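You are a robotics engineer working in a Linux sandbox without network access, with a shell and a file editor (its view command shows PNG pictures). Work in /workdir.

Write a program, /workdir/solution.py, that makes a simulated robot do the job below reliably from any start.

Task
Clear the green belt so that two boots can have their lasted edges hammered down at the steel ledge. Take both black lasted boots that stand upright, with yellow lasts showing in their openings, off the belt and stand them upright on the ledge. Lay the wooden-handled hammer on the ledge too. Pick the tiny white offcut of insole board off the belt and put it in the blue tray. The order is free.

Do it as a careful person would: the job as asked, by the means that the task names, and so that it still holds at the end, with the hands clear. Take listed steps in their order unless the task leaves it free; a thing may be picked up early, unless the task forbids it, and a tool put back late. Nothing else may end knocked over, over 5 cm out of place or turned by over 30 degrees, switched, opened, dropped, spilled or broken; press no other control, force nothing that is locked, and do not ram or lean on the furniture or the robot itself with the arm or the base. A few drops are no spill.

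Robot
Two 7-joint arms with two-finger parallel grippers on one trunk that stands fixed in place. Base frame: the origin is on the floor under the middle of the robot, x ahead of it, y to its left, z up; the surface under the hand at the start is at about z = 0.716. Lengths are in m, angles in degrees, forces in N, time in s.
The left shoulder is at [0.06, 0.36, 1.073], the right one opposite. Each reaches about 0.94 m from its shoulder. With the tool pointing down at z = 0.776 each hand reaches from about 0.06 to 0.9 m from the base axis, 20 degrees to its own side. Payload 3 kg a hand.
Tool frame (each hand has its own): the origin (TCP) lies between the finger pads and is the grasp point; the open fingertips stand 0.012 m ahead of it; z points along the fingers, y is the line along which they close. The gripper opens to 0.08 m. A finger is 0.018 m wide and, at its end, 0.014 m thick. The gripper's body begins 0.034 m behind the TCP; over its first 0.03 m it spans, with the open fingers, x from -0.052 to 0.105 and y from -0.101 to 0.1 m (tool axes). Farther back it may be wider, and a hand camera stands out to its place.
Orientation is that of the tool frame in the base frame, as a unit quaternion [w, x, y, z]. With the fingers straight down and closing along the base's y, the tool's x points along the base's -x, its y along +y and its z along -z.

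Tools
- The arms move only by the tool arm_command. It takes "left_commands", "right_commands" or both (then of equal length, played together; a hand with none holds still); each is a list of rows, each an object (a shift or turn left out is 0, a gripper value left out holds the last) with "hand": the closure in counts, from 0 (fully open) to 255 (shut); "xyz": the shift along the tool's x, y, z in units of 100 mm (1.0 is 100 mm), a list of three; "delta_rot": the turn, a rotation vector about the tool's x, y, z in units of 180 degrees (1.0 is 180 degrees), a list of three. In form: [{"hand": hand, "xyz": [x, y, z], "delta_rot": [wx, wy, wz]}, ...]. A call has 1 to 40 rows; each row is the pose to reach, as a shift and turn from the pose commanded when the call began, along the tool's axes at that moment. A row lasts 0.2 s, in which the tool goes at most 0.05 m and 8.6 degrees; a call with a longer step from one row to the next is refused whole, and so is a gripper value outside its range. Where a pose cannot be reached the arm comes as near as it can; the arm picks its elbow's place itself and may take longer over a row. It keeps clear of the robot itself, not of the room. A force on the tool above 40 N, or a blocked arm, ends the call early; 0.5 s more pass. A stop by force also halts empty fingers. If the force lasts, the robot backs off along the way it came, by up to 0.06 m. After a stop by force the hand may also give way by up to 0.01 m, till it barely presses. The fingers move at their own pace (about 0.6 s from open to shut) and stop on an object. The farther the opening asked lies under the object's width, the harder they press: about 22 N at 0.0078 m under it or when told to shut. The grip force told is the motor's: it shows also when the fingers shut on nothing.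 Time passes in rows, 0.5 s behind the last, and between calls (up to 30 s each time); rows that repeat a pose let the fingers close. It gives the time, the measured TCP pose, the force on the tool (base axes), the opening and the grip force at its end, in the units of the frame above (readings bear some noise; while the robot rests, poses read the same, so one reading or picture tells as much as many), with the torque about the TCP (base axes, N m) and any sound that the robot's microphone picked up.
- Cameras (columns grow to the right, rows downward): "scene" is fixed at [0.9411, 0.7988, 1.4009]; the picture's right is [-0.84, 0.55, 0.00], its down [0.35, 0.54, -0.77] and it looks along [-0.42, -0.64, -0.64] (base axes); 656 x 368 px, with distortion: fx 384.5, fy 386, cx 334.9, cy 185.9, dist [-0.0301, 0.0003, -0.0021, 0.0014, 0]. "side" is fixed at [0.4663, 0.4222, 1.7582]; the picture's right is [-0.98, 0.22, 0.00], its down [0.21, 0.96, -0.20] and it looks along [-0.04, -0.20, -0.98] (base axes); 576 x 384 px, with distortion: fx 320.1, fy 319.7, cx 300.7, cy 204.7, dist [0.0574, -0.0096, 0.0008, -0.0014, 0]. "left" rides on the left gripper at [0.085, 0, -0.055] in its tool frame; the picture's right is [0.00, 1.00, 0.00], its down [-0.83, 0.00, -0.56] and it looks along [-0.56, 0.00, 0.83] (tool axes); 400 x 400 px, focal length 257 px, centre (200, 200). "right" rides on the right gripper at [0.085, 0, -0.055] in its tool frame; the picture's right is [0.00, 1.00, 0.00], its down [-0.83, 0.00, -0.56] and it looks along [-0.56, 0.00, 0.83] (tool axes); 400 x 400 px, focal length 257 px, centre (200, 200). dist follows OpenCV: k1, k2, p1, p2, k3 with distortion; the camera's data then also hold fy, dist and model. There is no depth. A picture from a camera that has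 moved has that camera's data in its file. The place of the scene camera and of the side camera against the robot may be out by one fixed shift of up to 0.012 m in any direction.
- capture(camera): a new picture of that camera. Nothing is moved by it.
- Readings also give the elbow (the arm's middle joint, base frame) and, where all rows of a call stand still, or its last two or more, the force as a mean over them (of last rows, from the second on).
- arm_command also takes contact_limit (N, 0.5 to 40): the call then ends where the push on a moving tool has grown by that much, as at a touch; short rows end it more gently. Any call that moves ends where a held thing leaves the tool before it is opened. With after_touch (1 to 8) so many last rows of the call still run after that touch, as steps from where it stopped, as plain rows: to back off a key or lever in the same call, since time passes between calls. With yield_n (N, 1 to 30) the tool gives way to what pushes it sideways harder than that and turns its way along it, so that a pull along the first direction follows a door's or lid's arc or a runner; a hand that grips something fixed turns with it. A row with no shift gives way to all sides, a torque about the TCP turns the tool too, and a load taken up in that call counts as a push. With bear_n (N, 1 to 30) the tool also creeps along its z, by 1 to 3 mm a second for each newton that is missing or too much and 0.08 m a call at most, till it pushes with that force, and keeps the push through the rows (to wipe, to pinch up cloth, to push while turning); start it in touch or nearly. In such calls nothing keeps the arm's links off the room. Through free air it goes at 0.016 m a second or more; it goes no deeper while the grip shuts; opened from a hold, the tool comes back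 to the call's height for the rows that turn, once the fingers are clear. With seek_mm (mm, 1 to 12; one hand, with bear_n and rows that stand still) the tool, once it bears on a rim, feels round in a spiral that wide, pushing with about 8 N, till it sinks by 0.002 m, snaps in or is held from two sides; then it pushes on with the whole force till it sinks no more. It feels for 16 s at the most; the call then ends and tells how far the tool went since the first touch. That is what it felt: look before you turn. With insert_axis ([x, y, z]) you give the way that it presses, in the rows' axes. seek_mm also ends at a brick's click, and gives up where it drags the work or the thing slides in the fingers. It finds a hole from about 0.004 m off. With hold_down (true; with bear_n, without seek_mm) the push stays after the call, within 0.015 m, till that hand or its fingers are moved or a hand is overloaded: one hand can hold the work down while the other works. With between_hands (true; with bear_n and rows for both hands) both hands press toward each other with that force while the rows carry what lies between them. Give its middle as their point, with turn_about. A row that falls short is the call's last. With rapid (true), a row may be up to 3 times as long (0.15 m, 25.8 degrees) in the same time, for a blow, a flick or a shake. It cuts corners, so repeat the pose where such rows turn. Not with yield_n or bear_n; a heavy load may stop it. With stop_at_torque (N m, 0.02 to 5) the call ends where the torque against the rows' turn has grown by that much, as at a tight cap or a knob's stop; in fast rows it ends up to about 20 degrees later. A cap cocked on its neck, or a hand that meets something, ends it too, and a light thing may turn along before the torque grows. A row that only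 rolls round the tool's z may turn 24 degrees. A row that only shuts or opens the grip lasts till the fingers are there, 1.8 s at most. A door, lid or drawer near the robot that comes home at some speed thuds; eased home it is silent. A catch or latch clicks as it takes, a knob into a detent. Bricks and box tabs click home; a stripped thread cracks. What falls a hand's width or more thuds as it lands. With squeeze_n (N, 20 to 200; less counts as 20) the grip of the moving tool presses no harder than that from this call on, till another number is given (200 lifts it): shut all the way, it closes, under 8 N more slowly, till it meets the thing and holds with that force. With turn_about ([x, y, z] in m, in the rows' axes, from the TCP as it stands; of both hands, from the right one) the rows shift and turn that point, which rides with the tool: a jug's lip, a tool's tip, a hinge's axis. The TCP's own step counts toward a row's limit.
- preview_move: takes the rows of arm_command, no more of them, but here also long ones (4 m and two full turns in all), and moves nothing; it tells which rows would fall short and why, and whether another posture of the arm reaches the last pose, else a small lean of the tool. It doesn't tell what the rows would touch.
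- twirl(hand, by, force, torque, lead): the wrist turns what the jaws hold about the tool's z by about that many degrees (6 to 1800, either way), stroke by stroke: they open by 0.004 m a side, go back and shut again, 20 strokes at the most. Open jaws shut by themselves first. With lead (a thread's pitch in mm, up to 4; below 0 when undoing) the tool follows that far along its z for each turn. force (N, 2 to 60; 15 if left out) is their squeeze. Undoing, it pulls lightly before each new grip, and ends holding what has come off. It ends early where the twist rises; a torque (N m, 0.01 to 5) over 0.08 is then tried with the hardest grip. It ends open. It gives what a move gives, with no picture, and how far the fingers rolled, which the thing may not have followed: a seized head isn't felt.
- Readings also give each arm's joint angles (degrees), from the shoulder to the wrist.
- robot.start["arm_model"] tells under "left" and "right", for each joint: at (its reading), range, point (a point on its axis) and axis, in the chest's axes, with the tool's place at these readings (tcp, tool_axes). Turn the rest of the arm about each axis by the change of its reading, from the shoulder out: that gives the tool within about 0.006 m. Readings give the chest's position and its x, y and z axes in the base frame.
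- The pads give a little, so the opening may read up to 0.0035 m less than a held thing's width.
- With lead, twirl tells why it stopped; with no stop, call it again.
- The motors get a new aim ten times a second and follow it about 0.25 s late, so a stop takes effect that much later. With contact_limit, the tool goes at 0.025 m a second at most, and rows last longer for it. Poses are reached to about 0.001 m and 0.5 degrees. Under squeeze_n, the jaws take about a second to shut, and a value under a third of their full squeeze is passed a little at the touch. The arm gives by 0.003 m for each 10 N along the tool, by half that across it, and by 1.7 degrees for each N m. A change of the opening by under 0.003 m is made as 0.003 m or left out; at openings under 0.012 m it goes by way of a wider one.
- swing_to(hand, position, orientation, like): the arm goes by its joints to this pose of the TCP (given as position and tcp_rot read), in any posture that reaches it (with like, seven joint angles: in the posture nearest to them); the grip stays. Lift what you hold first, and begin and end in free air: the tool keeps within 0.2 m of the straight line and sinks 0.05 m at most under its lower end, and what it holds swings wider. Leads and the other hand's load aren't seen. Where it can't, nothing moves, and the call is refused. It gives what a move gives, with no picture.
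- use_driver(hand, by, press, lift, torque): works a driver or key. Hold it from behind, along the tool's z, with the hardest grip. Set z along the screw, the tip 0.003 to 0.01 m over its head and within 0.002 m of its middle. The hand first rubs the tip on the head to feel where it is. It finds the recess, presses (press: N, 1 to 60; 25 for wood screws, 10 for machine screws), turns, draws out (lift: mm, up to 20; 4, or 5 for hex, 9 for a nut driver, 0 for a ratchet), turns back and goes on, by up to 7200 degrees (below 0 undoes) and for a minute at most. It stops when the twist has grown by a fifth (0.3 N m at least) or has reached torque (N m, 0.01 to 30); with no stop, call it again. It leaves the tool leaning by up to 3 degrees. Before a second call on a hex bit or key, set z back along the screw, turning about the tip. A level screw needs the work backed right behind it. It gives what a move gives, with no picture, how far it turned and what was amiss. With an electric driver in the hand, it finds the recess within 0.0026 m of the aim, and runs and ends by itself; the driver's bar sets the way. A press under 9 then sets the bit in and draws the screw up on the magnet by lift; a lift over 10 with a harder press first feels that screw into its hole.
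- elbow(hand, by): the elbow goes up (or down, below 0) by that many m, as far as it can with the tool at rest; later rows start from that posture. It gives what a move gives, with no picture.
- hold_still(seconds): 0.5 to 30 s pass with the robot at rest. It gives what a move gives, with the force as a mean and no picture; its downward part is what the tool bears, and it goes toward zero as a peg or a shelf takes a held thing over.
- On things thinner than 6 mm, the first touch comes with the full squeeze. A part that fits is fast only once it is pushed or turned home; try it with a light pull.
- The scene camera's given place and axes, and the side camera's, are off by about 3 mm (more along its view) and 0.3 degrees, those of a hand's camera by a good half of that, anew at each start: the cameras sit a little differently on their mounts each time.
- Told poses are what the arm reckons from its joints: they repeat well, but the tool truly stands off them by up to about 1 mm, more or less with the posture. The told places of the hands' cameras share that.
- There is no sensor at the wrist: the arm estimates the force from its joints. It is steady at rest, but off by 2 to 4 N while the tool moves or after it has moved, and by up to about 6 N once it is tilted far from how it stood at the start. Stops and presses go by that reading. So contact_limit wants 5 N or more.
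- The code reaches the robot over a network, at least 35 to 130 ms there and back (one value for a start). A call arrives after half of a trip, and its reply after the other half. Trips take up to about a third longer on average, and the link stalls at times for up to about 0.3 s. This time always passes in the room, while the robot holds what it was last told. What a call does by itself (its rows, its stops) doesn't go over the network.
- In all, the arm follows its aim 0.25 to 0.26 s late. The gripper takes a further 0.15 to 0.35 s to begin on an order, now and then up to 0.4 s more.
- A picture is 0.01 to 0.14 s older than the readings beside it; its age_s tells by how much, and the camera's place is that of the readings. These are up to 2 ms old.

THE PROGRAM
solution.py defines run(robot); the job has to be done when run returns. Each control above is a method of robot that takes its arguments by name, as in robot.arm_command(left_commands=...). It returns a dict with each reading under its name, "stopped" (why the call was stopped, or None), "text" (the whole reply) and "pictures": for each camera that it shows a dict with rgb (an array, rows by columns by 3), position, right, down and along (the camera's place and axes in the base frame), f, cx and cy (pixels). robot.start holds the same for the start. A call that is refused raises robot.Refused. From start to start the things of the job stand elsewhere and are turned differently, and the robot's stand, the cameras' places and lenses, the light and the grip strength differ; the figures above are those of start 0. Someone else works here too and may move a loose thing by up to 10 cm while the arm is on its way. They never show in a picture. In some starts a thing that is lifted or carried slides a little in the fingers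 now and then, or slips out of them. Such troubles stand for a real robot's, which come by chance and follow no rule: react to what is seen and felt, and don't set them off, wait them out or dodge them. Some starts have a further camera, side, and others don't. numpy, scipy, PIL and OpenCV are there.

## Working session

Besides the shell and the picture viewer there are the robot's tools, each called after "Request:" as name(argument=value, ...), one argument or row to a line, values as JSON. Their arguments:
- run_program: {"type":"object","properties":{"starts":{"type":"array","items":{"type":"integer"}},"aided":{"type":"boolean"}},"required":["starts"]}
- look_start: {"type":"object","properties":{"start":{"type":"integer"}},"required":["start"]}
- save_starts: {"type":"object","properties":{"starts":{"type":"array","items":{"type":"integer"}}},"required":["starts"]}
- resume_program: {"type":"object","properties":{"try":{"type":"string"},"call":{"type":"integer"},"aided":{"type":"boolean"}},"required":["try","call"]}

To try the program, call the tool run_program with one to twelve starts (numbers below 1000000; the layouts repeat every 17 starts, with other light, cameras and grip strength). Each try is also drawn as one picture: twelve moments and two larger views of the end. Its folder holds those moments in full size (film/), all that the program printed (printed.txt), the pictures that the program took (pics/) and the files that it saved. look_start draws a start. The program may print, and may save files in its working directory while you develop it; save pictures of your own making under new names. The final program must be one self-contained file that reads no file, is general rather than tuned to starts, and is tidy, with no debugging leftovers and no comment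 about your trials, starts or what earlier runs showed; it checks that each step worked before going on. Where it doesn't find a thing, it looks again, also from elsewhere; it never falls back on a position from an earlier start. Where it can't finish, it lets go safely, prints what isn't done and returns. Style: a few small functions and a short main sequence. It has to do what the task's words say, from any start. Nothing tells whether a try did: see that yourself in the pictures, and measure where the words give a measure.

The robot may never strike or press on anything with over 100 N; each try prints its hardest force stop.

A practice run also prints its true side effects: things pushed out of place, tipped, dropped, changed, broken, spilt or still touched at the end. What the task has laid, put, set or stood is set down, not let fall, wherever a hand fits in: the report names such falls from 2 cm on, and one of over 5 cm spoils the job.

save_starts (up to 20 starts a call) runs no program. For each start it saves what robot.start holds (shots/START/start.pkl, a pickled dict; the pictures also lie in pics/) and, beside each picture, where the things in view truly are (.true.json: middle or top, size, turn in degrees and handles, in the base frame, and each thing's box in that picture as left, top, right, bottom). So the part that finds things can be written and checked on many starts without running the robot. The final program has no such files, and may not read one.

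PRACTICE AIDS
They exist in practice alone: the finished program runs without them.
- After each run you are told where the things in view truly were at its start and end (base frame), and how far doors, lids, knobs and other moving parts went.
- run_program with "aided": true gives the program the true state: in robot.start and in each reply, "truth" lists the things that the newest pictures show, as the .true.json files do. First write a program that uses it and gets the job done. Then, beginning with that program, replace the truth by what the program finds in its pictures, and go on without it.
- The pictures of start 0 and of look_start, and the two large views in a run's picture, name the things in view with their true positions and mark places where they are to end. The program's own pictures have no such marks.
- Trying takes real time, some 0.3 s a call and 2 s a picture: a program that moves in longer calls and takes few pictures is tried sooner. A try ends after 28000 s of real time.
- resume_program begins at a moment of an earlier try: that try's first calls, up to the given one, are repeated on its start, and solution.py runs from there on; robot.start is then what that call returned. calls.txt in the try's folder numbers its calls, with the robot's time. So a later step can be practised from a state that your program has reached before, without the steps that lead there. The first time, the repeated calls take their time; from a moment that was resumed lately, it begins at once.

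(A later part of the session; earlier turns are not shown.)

View /workdir/v/scene0.png

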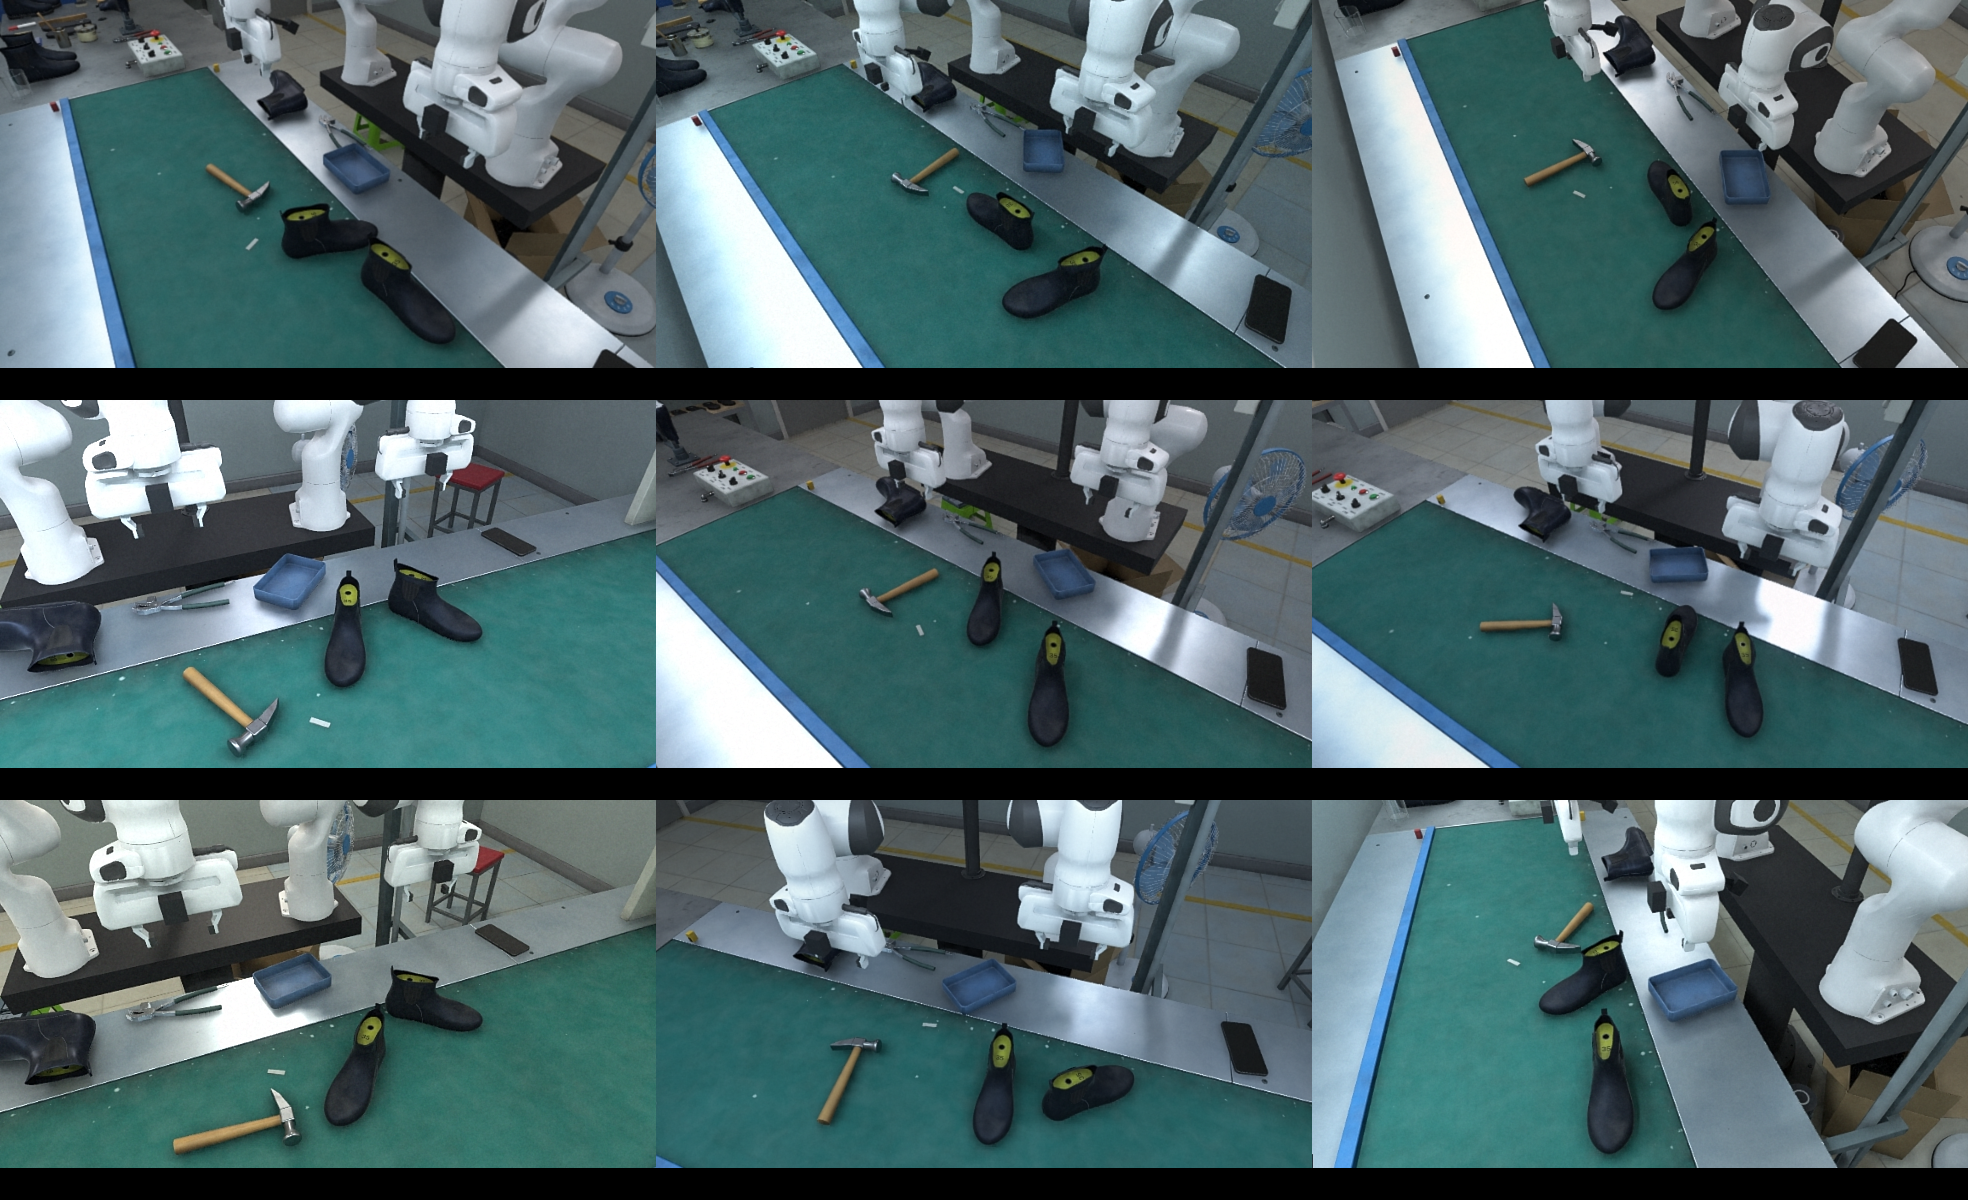

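View /workdir/v/scene1.png

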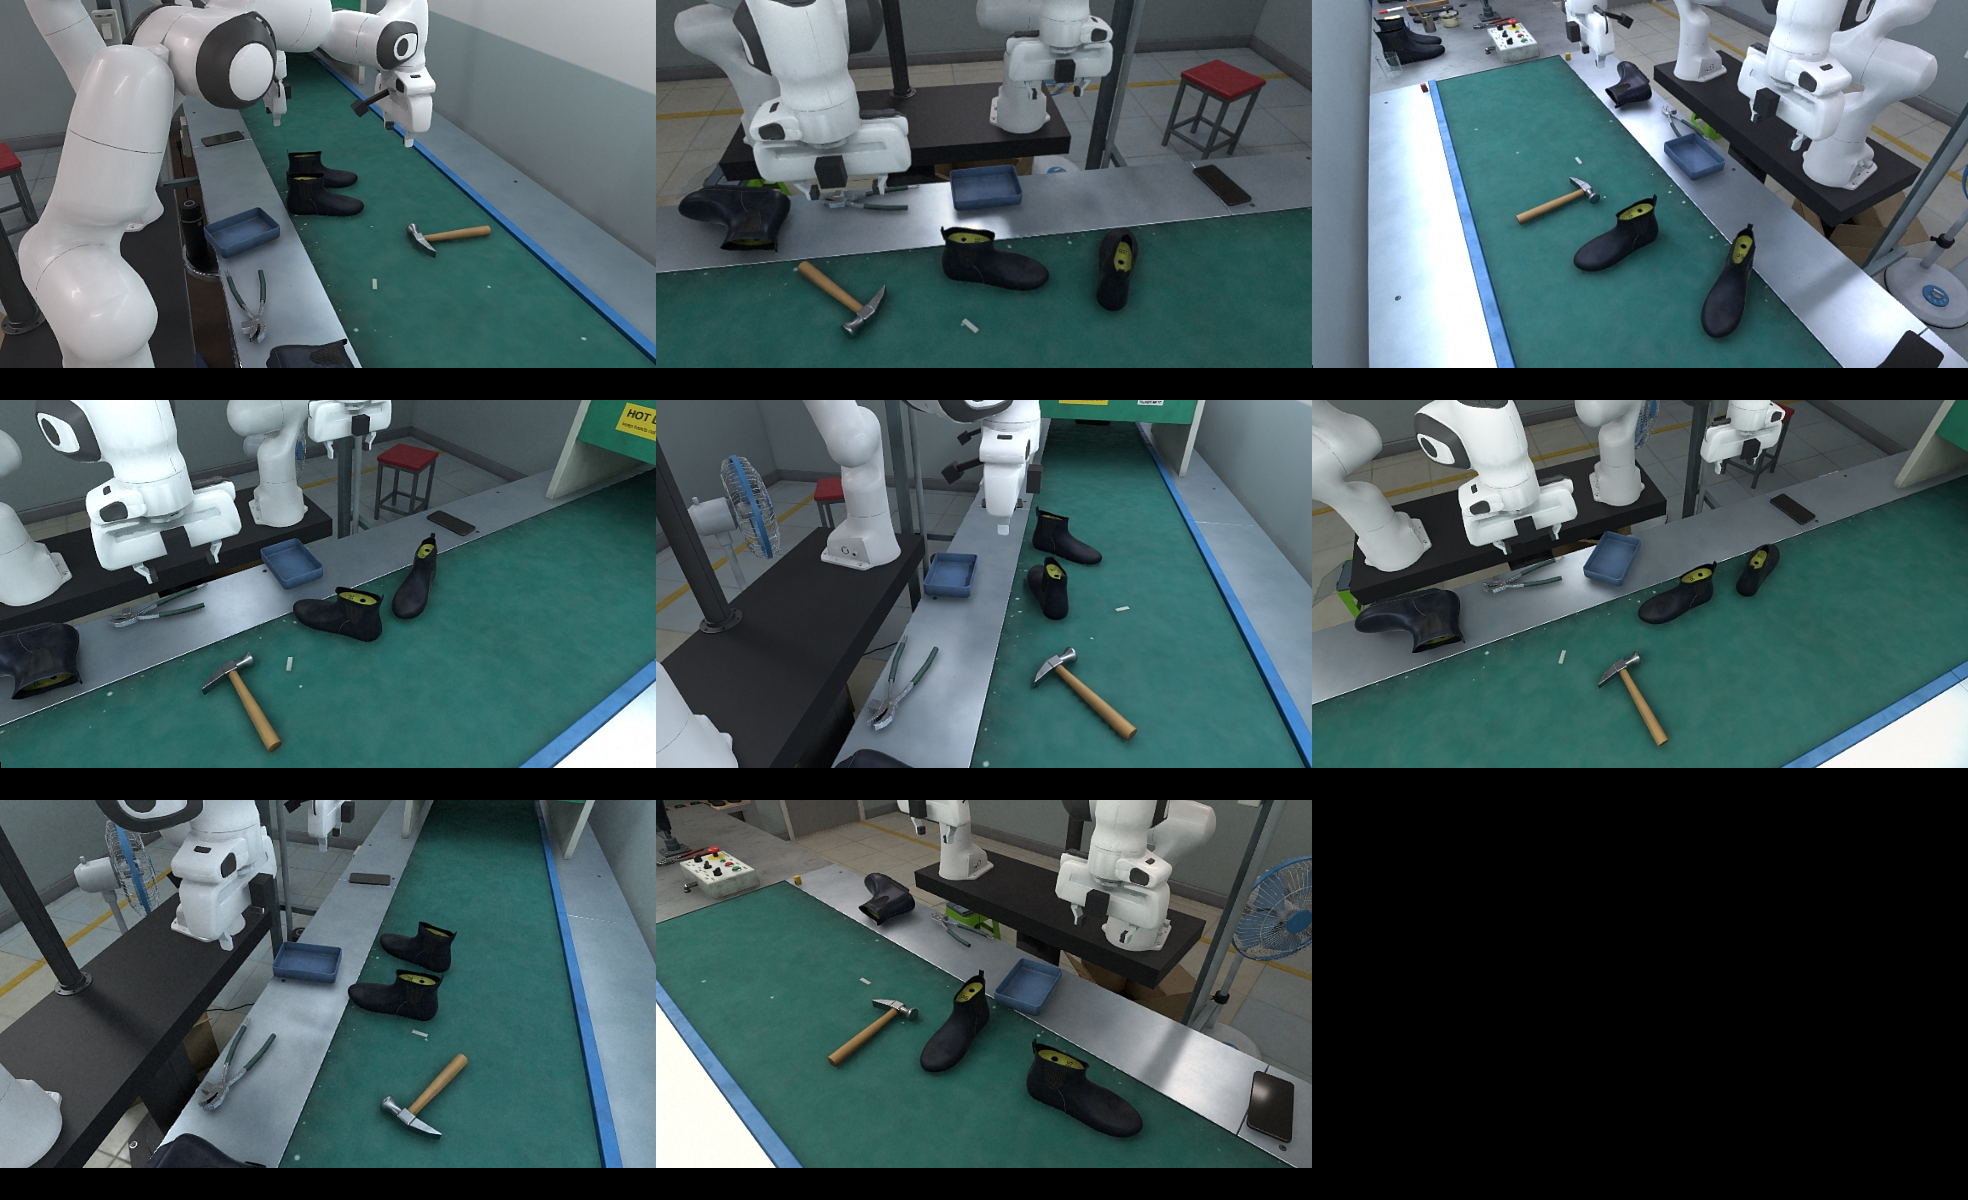

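View /workdir/v/side0.png

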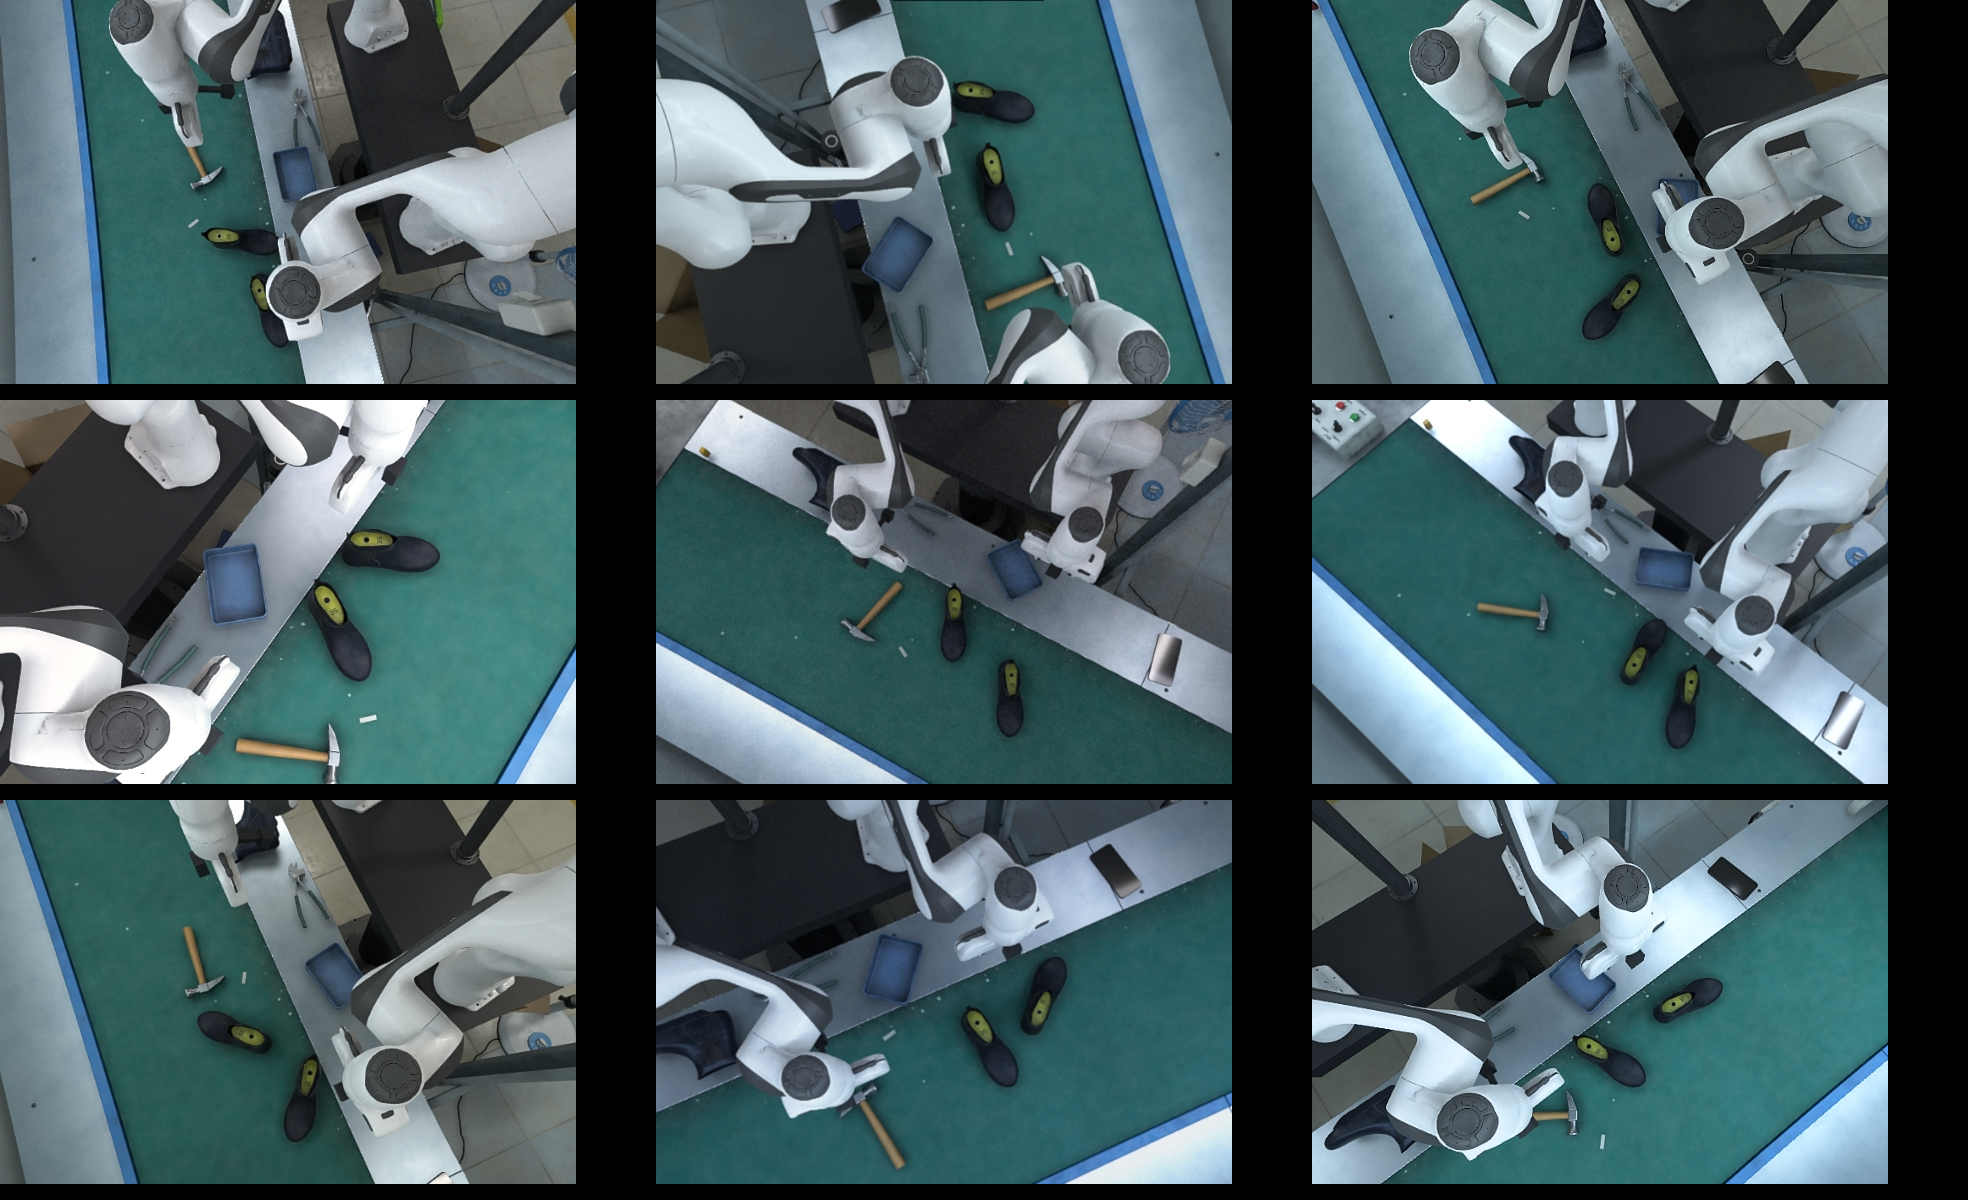

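```bash
cd /workdir; python3 -c "
import pickle,numpy as np
from PIL import Image
M=Image.new('RGB',(400*5,400*4))
k=0
for i in range(10):
  s=pickle.load(open(f'shots/{i}/start.pkl','rb'))
  for cam in ['right','left']:
    M.paste(Image.fromarray(s['pictures'][cam]['rgb']),(k%5*400,k//5*400));k+=1
M.save('v/hands.png')
"
cat > geo.py <<'E'
import numpy as np, cv2
def project(p,P):
    d=np.asarray(P,float)-p['position']
    z=d@p['along']; x=d@p['right']/z; y=d@p['down']/z
    if 'dist' in p:
        k1,k2,p1,p2,k3=p['dist']; r2=x*x+y*y; g=1+k1*r2+k2*r2*r2+k3*r2**3
        x,y=x*g+2*p1*x*y+p2*(r2+2*x*x), y*g+p1*(r2+2*y*y)+2*p2*x*y
    u=p['cx']+p['f']*x; v=p['cy']+p.get('fy',p['f'])*y
    return np.stack([np.where(z>0.01,u,-1e4),np.where(z>0.01,v,-1e4)],-1)
def ortho(p,z,xr=(0.1,1.2),yr=(-0.8,1.1),res=0.002):
    X,Y=np.meshgrid(np.arange(*xr,res),np.arange(*yr,res),indexing='ij')
    uv=project(p,np.stack([X,Y,np.full_like(X,z)],-1)).astype(np.float32)
    return cv2.remap(p['rgb'],uv[...,0]-0.5,uv[...,1]-0.5,cv2.INTER_LINEAR)
def ray(p,u,v):
    K=np.array([[p['f'],0,p['cx']],[0,p.get('fy',p['f']),p['cy']],[0,0,1]])
    x,y=cv2.undistortPoints(np.array([[[u,v]]],float),K,np.array(p.get('dist',np.zeros(5)),float))[0,0]
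    d=p['along']+x*p['right']+y*p['down']; return d/np.linalg.norm(d)
E
python3 -c "
import pickle,numpy as np,cv2
from geo import *
from PIL import Image
out=[]
for i in [4,5,2,7]:
  s=pickle.load(open(f'shots/{i}/start.pkl','rb'))
  o=ortho(s['pictures']['side'],0.72).copy()
  for x in np.arange(0.1,1.2,0.1): cv2.putText(o,'%.1f'%x,(0,int((x-0.1)/0.002)),0,0.4,(255,0,0)); cv2.line(o,(0,int((x-0.1)/0.002)),(10,int((x-0.1)/0.002)),(255,0,0))
  for y in np.arange(-0.8,1.1,0.1): cv2.putText(o,'%.1f'%y,(int((y+.8)/0.002),20),0,0.4,(255,0,0)); cv2.line(o,(int((y+.8)/0.002),0),(int((y+.8)/0.002),10),(255,0,0))
  out.append(o)
Image.fromarray(np.vstack([np.hstack(out[:2]),np.hstack(out[2:])])).save('v/o.png')
"
```

```text
(no output)
```

View /workdir/v/hands.png

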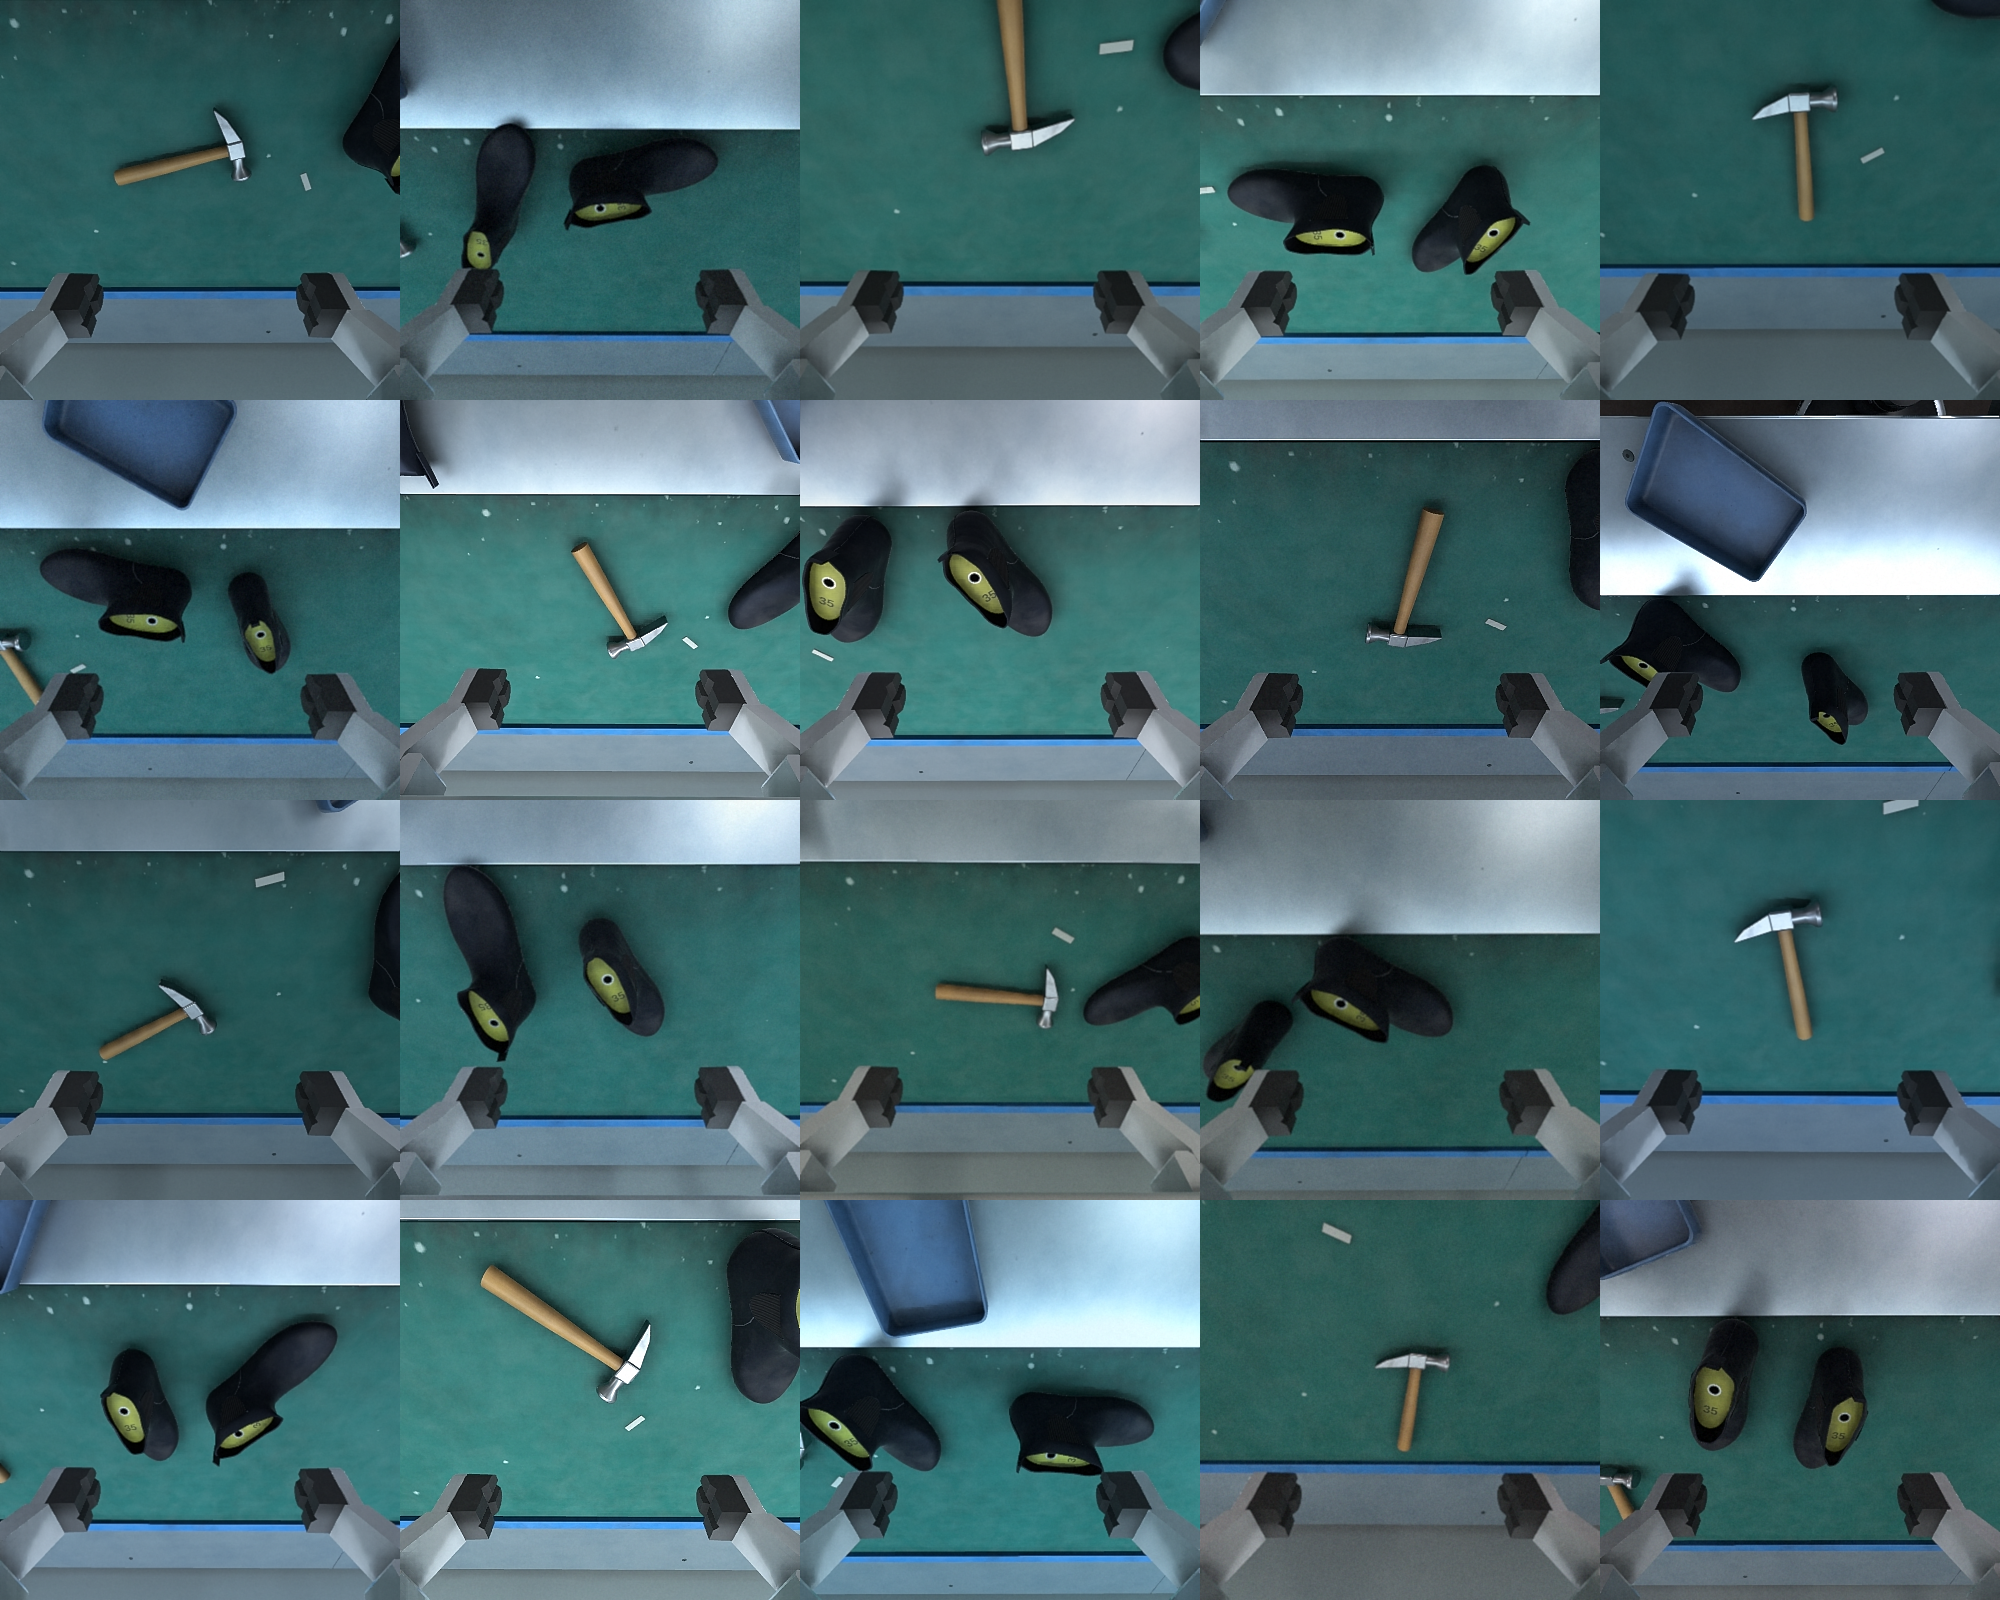

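View /workdir/v/o.png

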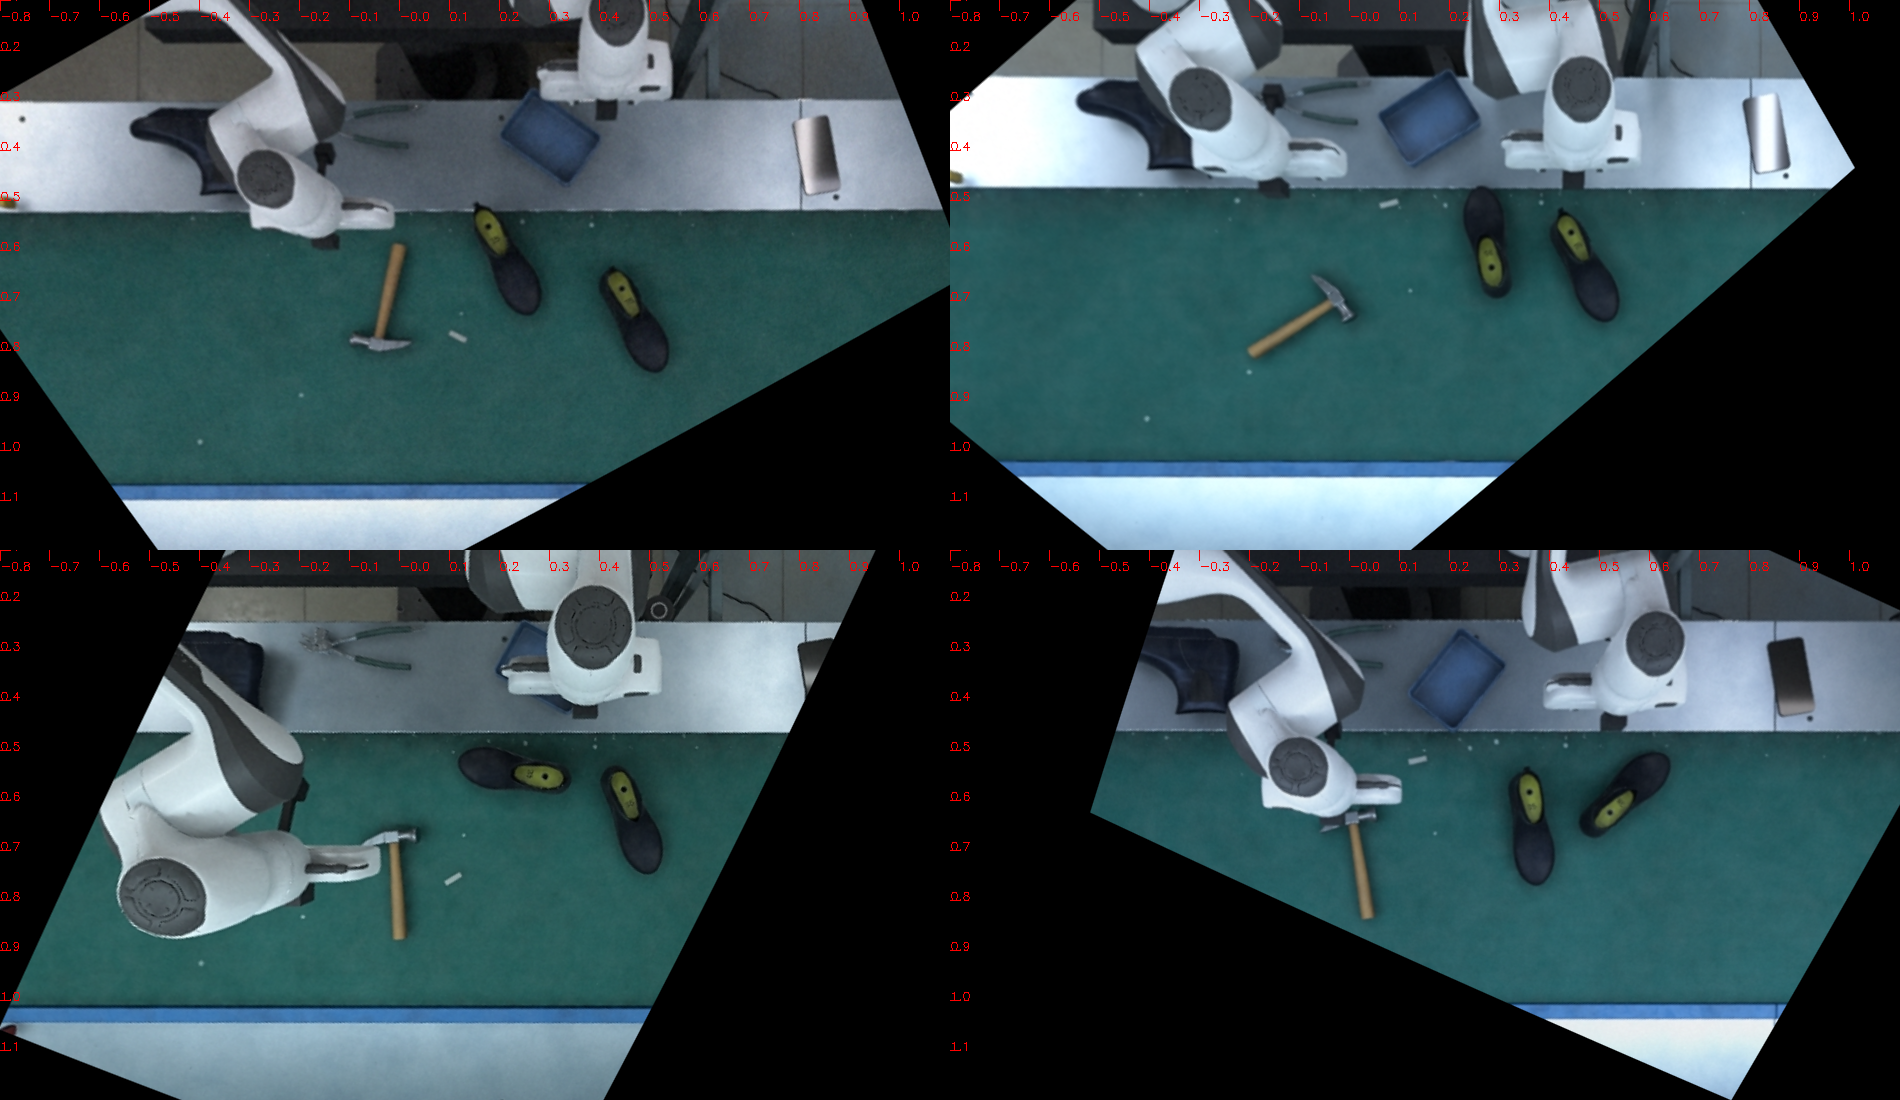

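```bash
cd /workdir; python3 -c "
import pickle,numpy as np,cv2
from geo import *
from PIL import Image
out=[]
for i,box in [(10,(380,0,540,200)),(13,(190,0,350,200)),(0,(496,0,656,300)),(8,(496,0,656,368))]:
  s=pickle.load(open(f'shots/{i}/start.pkl','rb'))
  p=s['pictures']['scene']
  im=Image.fromarray(p['rgb']).crop(box); im=im.resize((im.width*2,im.height*2))
  out.append(im)
M=Image.new('RGB',(1280,736))
for k,im in enumerate(out): M.paste(im,(k*320,0))
M.save('v/o.png')
"
cat > solution.py <<'E'
import numpy as np, pickle, time
def run(robot):
    print([a for a in dir(robot) if not a.startswith('_')])
    print(robot.start.get('truth'))
    t=time.time()
    r=robot.arm_command(left_commands=[{'xyz':[0,0,-0.3]},{'xyz':[0,0,-0.6]}])
    print(time.time()-t, r.keys(), r['text'], list(r['pictures']))
    r=robot.preview_move(left_commands=[{'xyz':[0,0,1.0]},{'xyz':[-6,0,1]},{'xyz':[-1,0,1],'delta_rot':[0,0,0.95]}])
    print(r)
    t=time.time()
    r=robot.capture(camera='left')
    print(time.time()-t, r.keys(), r['text'], list(r['pictures']))
    r=robot.hold_still(seconds=0.5)
    print(r['text'])
    r=robot.arm_command(left_commands=[{'hand':255}]*2,squeeze_n=200)
    print(r['text'])
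    r=robot.capture(camera='left')
    for h in [128,200,230,0]:
        r=robot.arm_command(left_commands=[{'hand':h}])
        print(h,r['t'],r['left_width'],r['left_gripper_force'])
E
```

```text
(no output)
```

View /workdir/v/o.png

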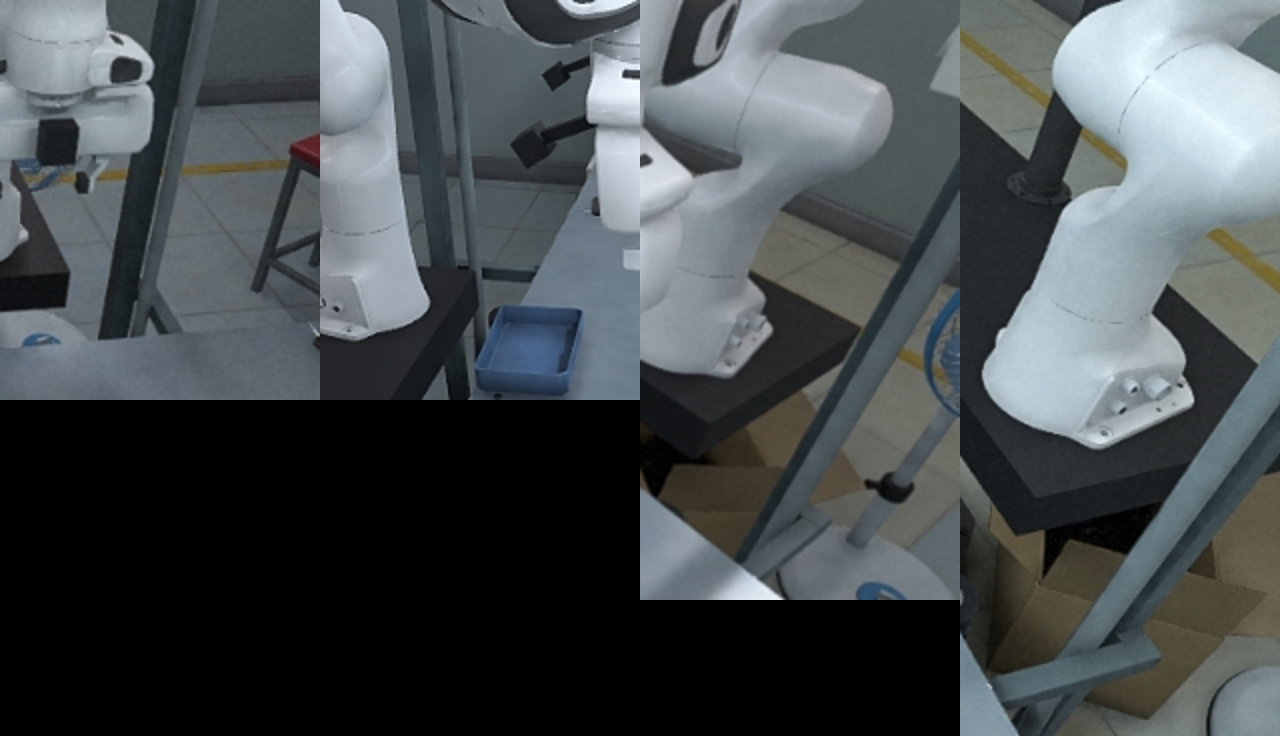

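Request:
run_program(
  starts=[0],
  aided=true,
)

```text
start 0: the program ran to its end; ended at 10 s after 10 calls; force stops 0; side effects: none; picture: runs/002_start0/film.png
truly, at the start (base frame, m): insole offcut middle [0.769, 0.194, 0.717], turned -152.0 degrees; scrap tray middle [0.415, 0.109, 0.737], turned 90.0 degrees; shoe hammer middle [0.717, -0.022, 0.729], turned 105.0 degrees; steel ledge top [0.407, 0.15, 0.72], turned 0.0 degrees; lasted boot middle [0.613, 0.288, 0.779], turned 162.0 degrees; lasted boot middle [0.578, 0.507, 0.779], turned 101.0 degrees; line lamp switch middle [0.117, 0.536, 1.2], turned to 12.0 degrees (shut -12.0, open 12.0); lasting pincers middle [0.354, -0.086, 0.728], turned -97.0 degrees; green pincer handle middle [0.33, -0.076, 0.728], turned to 12.9 degrees (shut 0.0, open 32.0)
truly, at the end (base frame, m): insole offcut middle [0.769, 0.194, 0.717], turned -152.0 degrees; scrap tray middle [0.415, 0.109, 0.737], turned 90.0 degrees; shoe hammer middle [0.717, -0.022, 0.729], turned 105.0 degrees; steel ledge top [0.407, 0.15, 0.72], turned 0.0 degrees; lasted boot middle [0.613, 0.288, 0.779], turned 162.0 degrees; lasted boot middle [0.578, 0.507, 0.779], turned 101.0 degrees; line lamp switch middle [0.117, 0.536, 1.2], turned to 12.0 degrees (shut -12.0, open 12.0); lasting pincers middle [0.354, -0.086, 0.728], turned -97.0 degrees; green pincer handle middle [0.33, -0.076, 0.728], turned to 12.9 degrees (shut 0.0, open 32.0)
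truly, parts that move: line lamp switch turns from -12 (shut) to 12 (open) degrees: 12 at the start, 12 to 12 on the way, 12 at the end; green pincer handle turns from 0 (shut) to 32 (open) degrees: 12.9 at the start, 12.9 to 12.9 on the way, 12.9 at the end
_top_z': [0.716, 0.843]}, {'name': 'lasted boot', 'centre': [0.578, 0.507, 0.779], 'size': [0.226, 0.083, 0.126], 'yaw': 101.0, 'tilt': 0, 'foot_top_z': [0.716, 0.842]}, {'name': 'line lamp switch', 'centre': [0.117, 0.536, 1.2], 'handles': [[0.117, 0.53, 1.202]], 'moves': 'turns', 'axis': [-1.0, 0.0, 0.0], 'pivot': [0.117, 0.538, 1.2], 'now': 12.0, 'shut_open': [-12.0, 12.0]}, {'name': 'lasting pincers', 'centre': [0.354, -0.086, 0.728], 'size': [0.217, 0.062, 0.018], 'yaw': -97.0, 'tilt': 1, 'foot_top_z': [0.717, 0.739]}, {'name': 'green pincer handle', 'centre': [0.33, -0.076, 0.728], 'handles': [[0.318, -0.033, 0.727]], 'moves': 'turns', 'axis': [0.0, 0.02, 1.0], 'pivot': [0.35, -0.145, 0.729], 'now': 12.9, 'shut_open': [0.0, 32.0]}], 'pictures': {}}
0.5104773044586182 dict_keys(['stopped', 'text', 'taken', 'truth', 'pictures']) taken ['left']
t: 2.5
left_position: [0.4795, 0.4429, 1.0836]
left_tcp_rot: [0.0, 0.0, 1.0, 0.0]
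left_force: [0.5, 0.3, 1.3]
left_mean force: [0.48, 0.34, 1.31]
left_ft_torque: [-0.1, -0.06, -0.18]
left_width: 0.0801
left_gripper_force: 0.1
left_joint angles: [-13.2, -21.4, 1.8, 139.3, 0.8, 62.1, -11.8]
left_elbow: [0.0231, 0.3491, 1.3968]
right_position: [0.6298, 0.0095, 1.05]
right_tcp_rot: [0.0, 0.0, 1.0, 0.0]
right_force: [-0.4, 0.0, 0.4]
right_mean force: [-0.38, -0.01, 0.42]
right_ft_torque: [-0.14, 0.02, -0.13]
right_width: 0.0801
right_gripper_force: 0.2
right_joint angles: [29.0, 24.2, 4.8, 88.3, -2.1, 67.6, 34.1]
right_elbow: [0.2359, -0.255, 1.327]
chest position: [0.0, -0.0, 1.0731]
chest axes: [[1.0, 0.0, 0.0], [0.0, 1.0, 0.0], [0.0, 0.0, 1.0]]
t: 4.5
left_position: [0.4795, 0.4429, 1.0836]
left_tcp_rot: [0.0, 0.0, 1.0, 0.0]
left_force: [0.6, 0.4, 1.4]
left_mean force: [0.46, 0.34, 1.3]
left_ft_torque: [-0.12, -0.05, -0.17]
left_width: 0.0
left_gripper_force: 17.3
left_joint angles: [-13.2, -21.4, 1.8, 139.3, 0.7, 62.1, -11.8]
left_elbow: [0.0231, 0.3491, 1.3968]
right_position: [0.6298, 0.0095, 1.05]
right_tcp_rot: [0.0, 0.0, 1.0, 0.0]
right_force: [-0.4, 0.1, 0.5]
right_mean force: [-0.39, 0.0, 0.44]
right_ft_torque: [-0.14, 0.02, -0.13]
right_width: 0.0801
right_gripper_force: 0.0
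right_joint angles: [29.0, 24.2, 4.8, 88.3, -2.1, 67.6, 34.1]
right_elbow: [0.2359, -0.255, 1.327]
left joints allow a turn about the tool's z of: [250.0, -140.0]
chest position: [0.0, -0.0, 1.0731]
chest axes: [[1.0, 0.0, 0.0], [0.0, 1.0, 0.0], [0.0, 0.0, 1.0]]
128 5.9 0.0399 0.1
200 7.1 0.0171 0.0
230 8.4 0.008 0.0
0 10.0 0.0801 0.1
```

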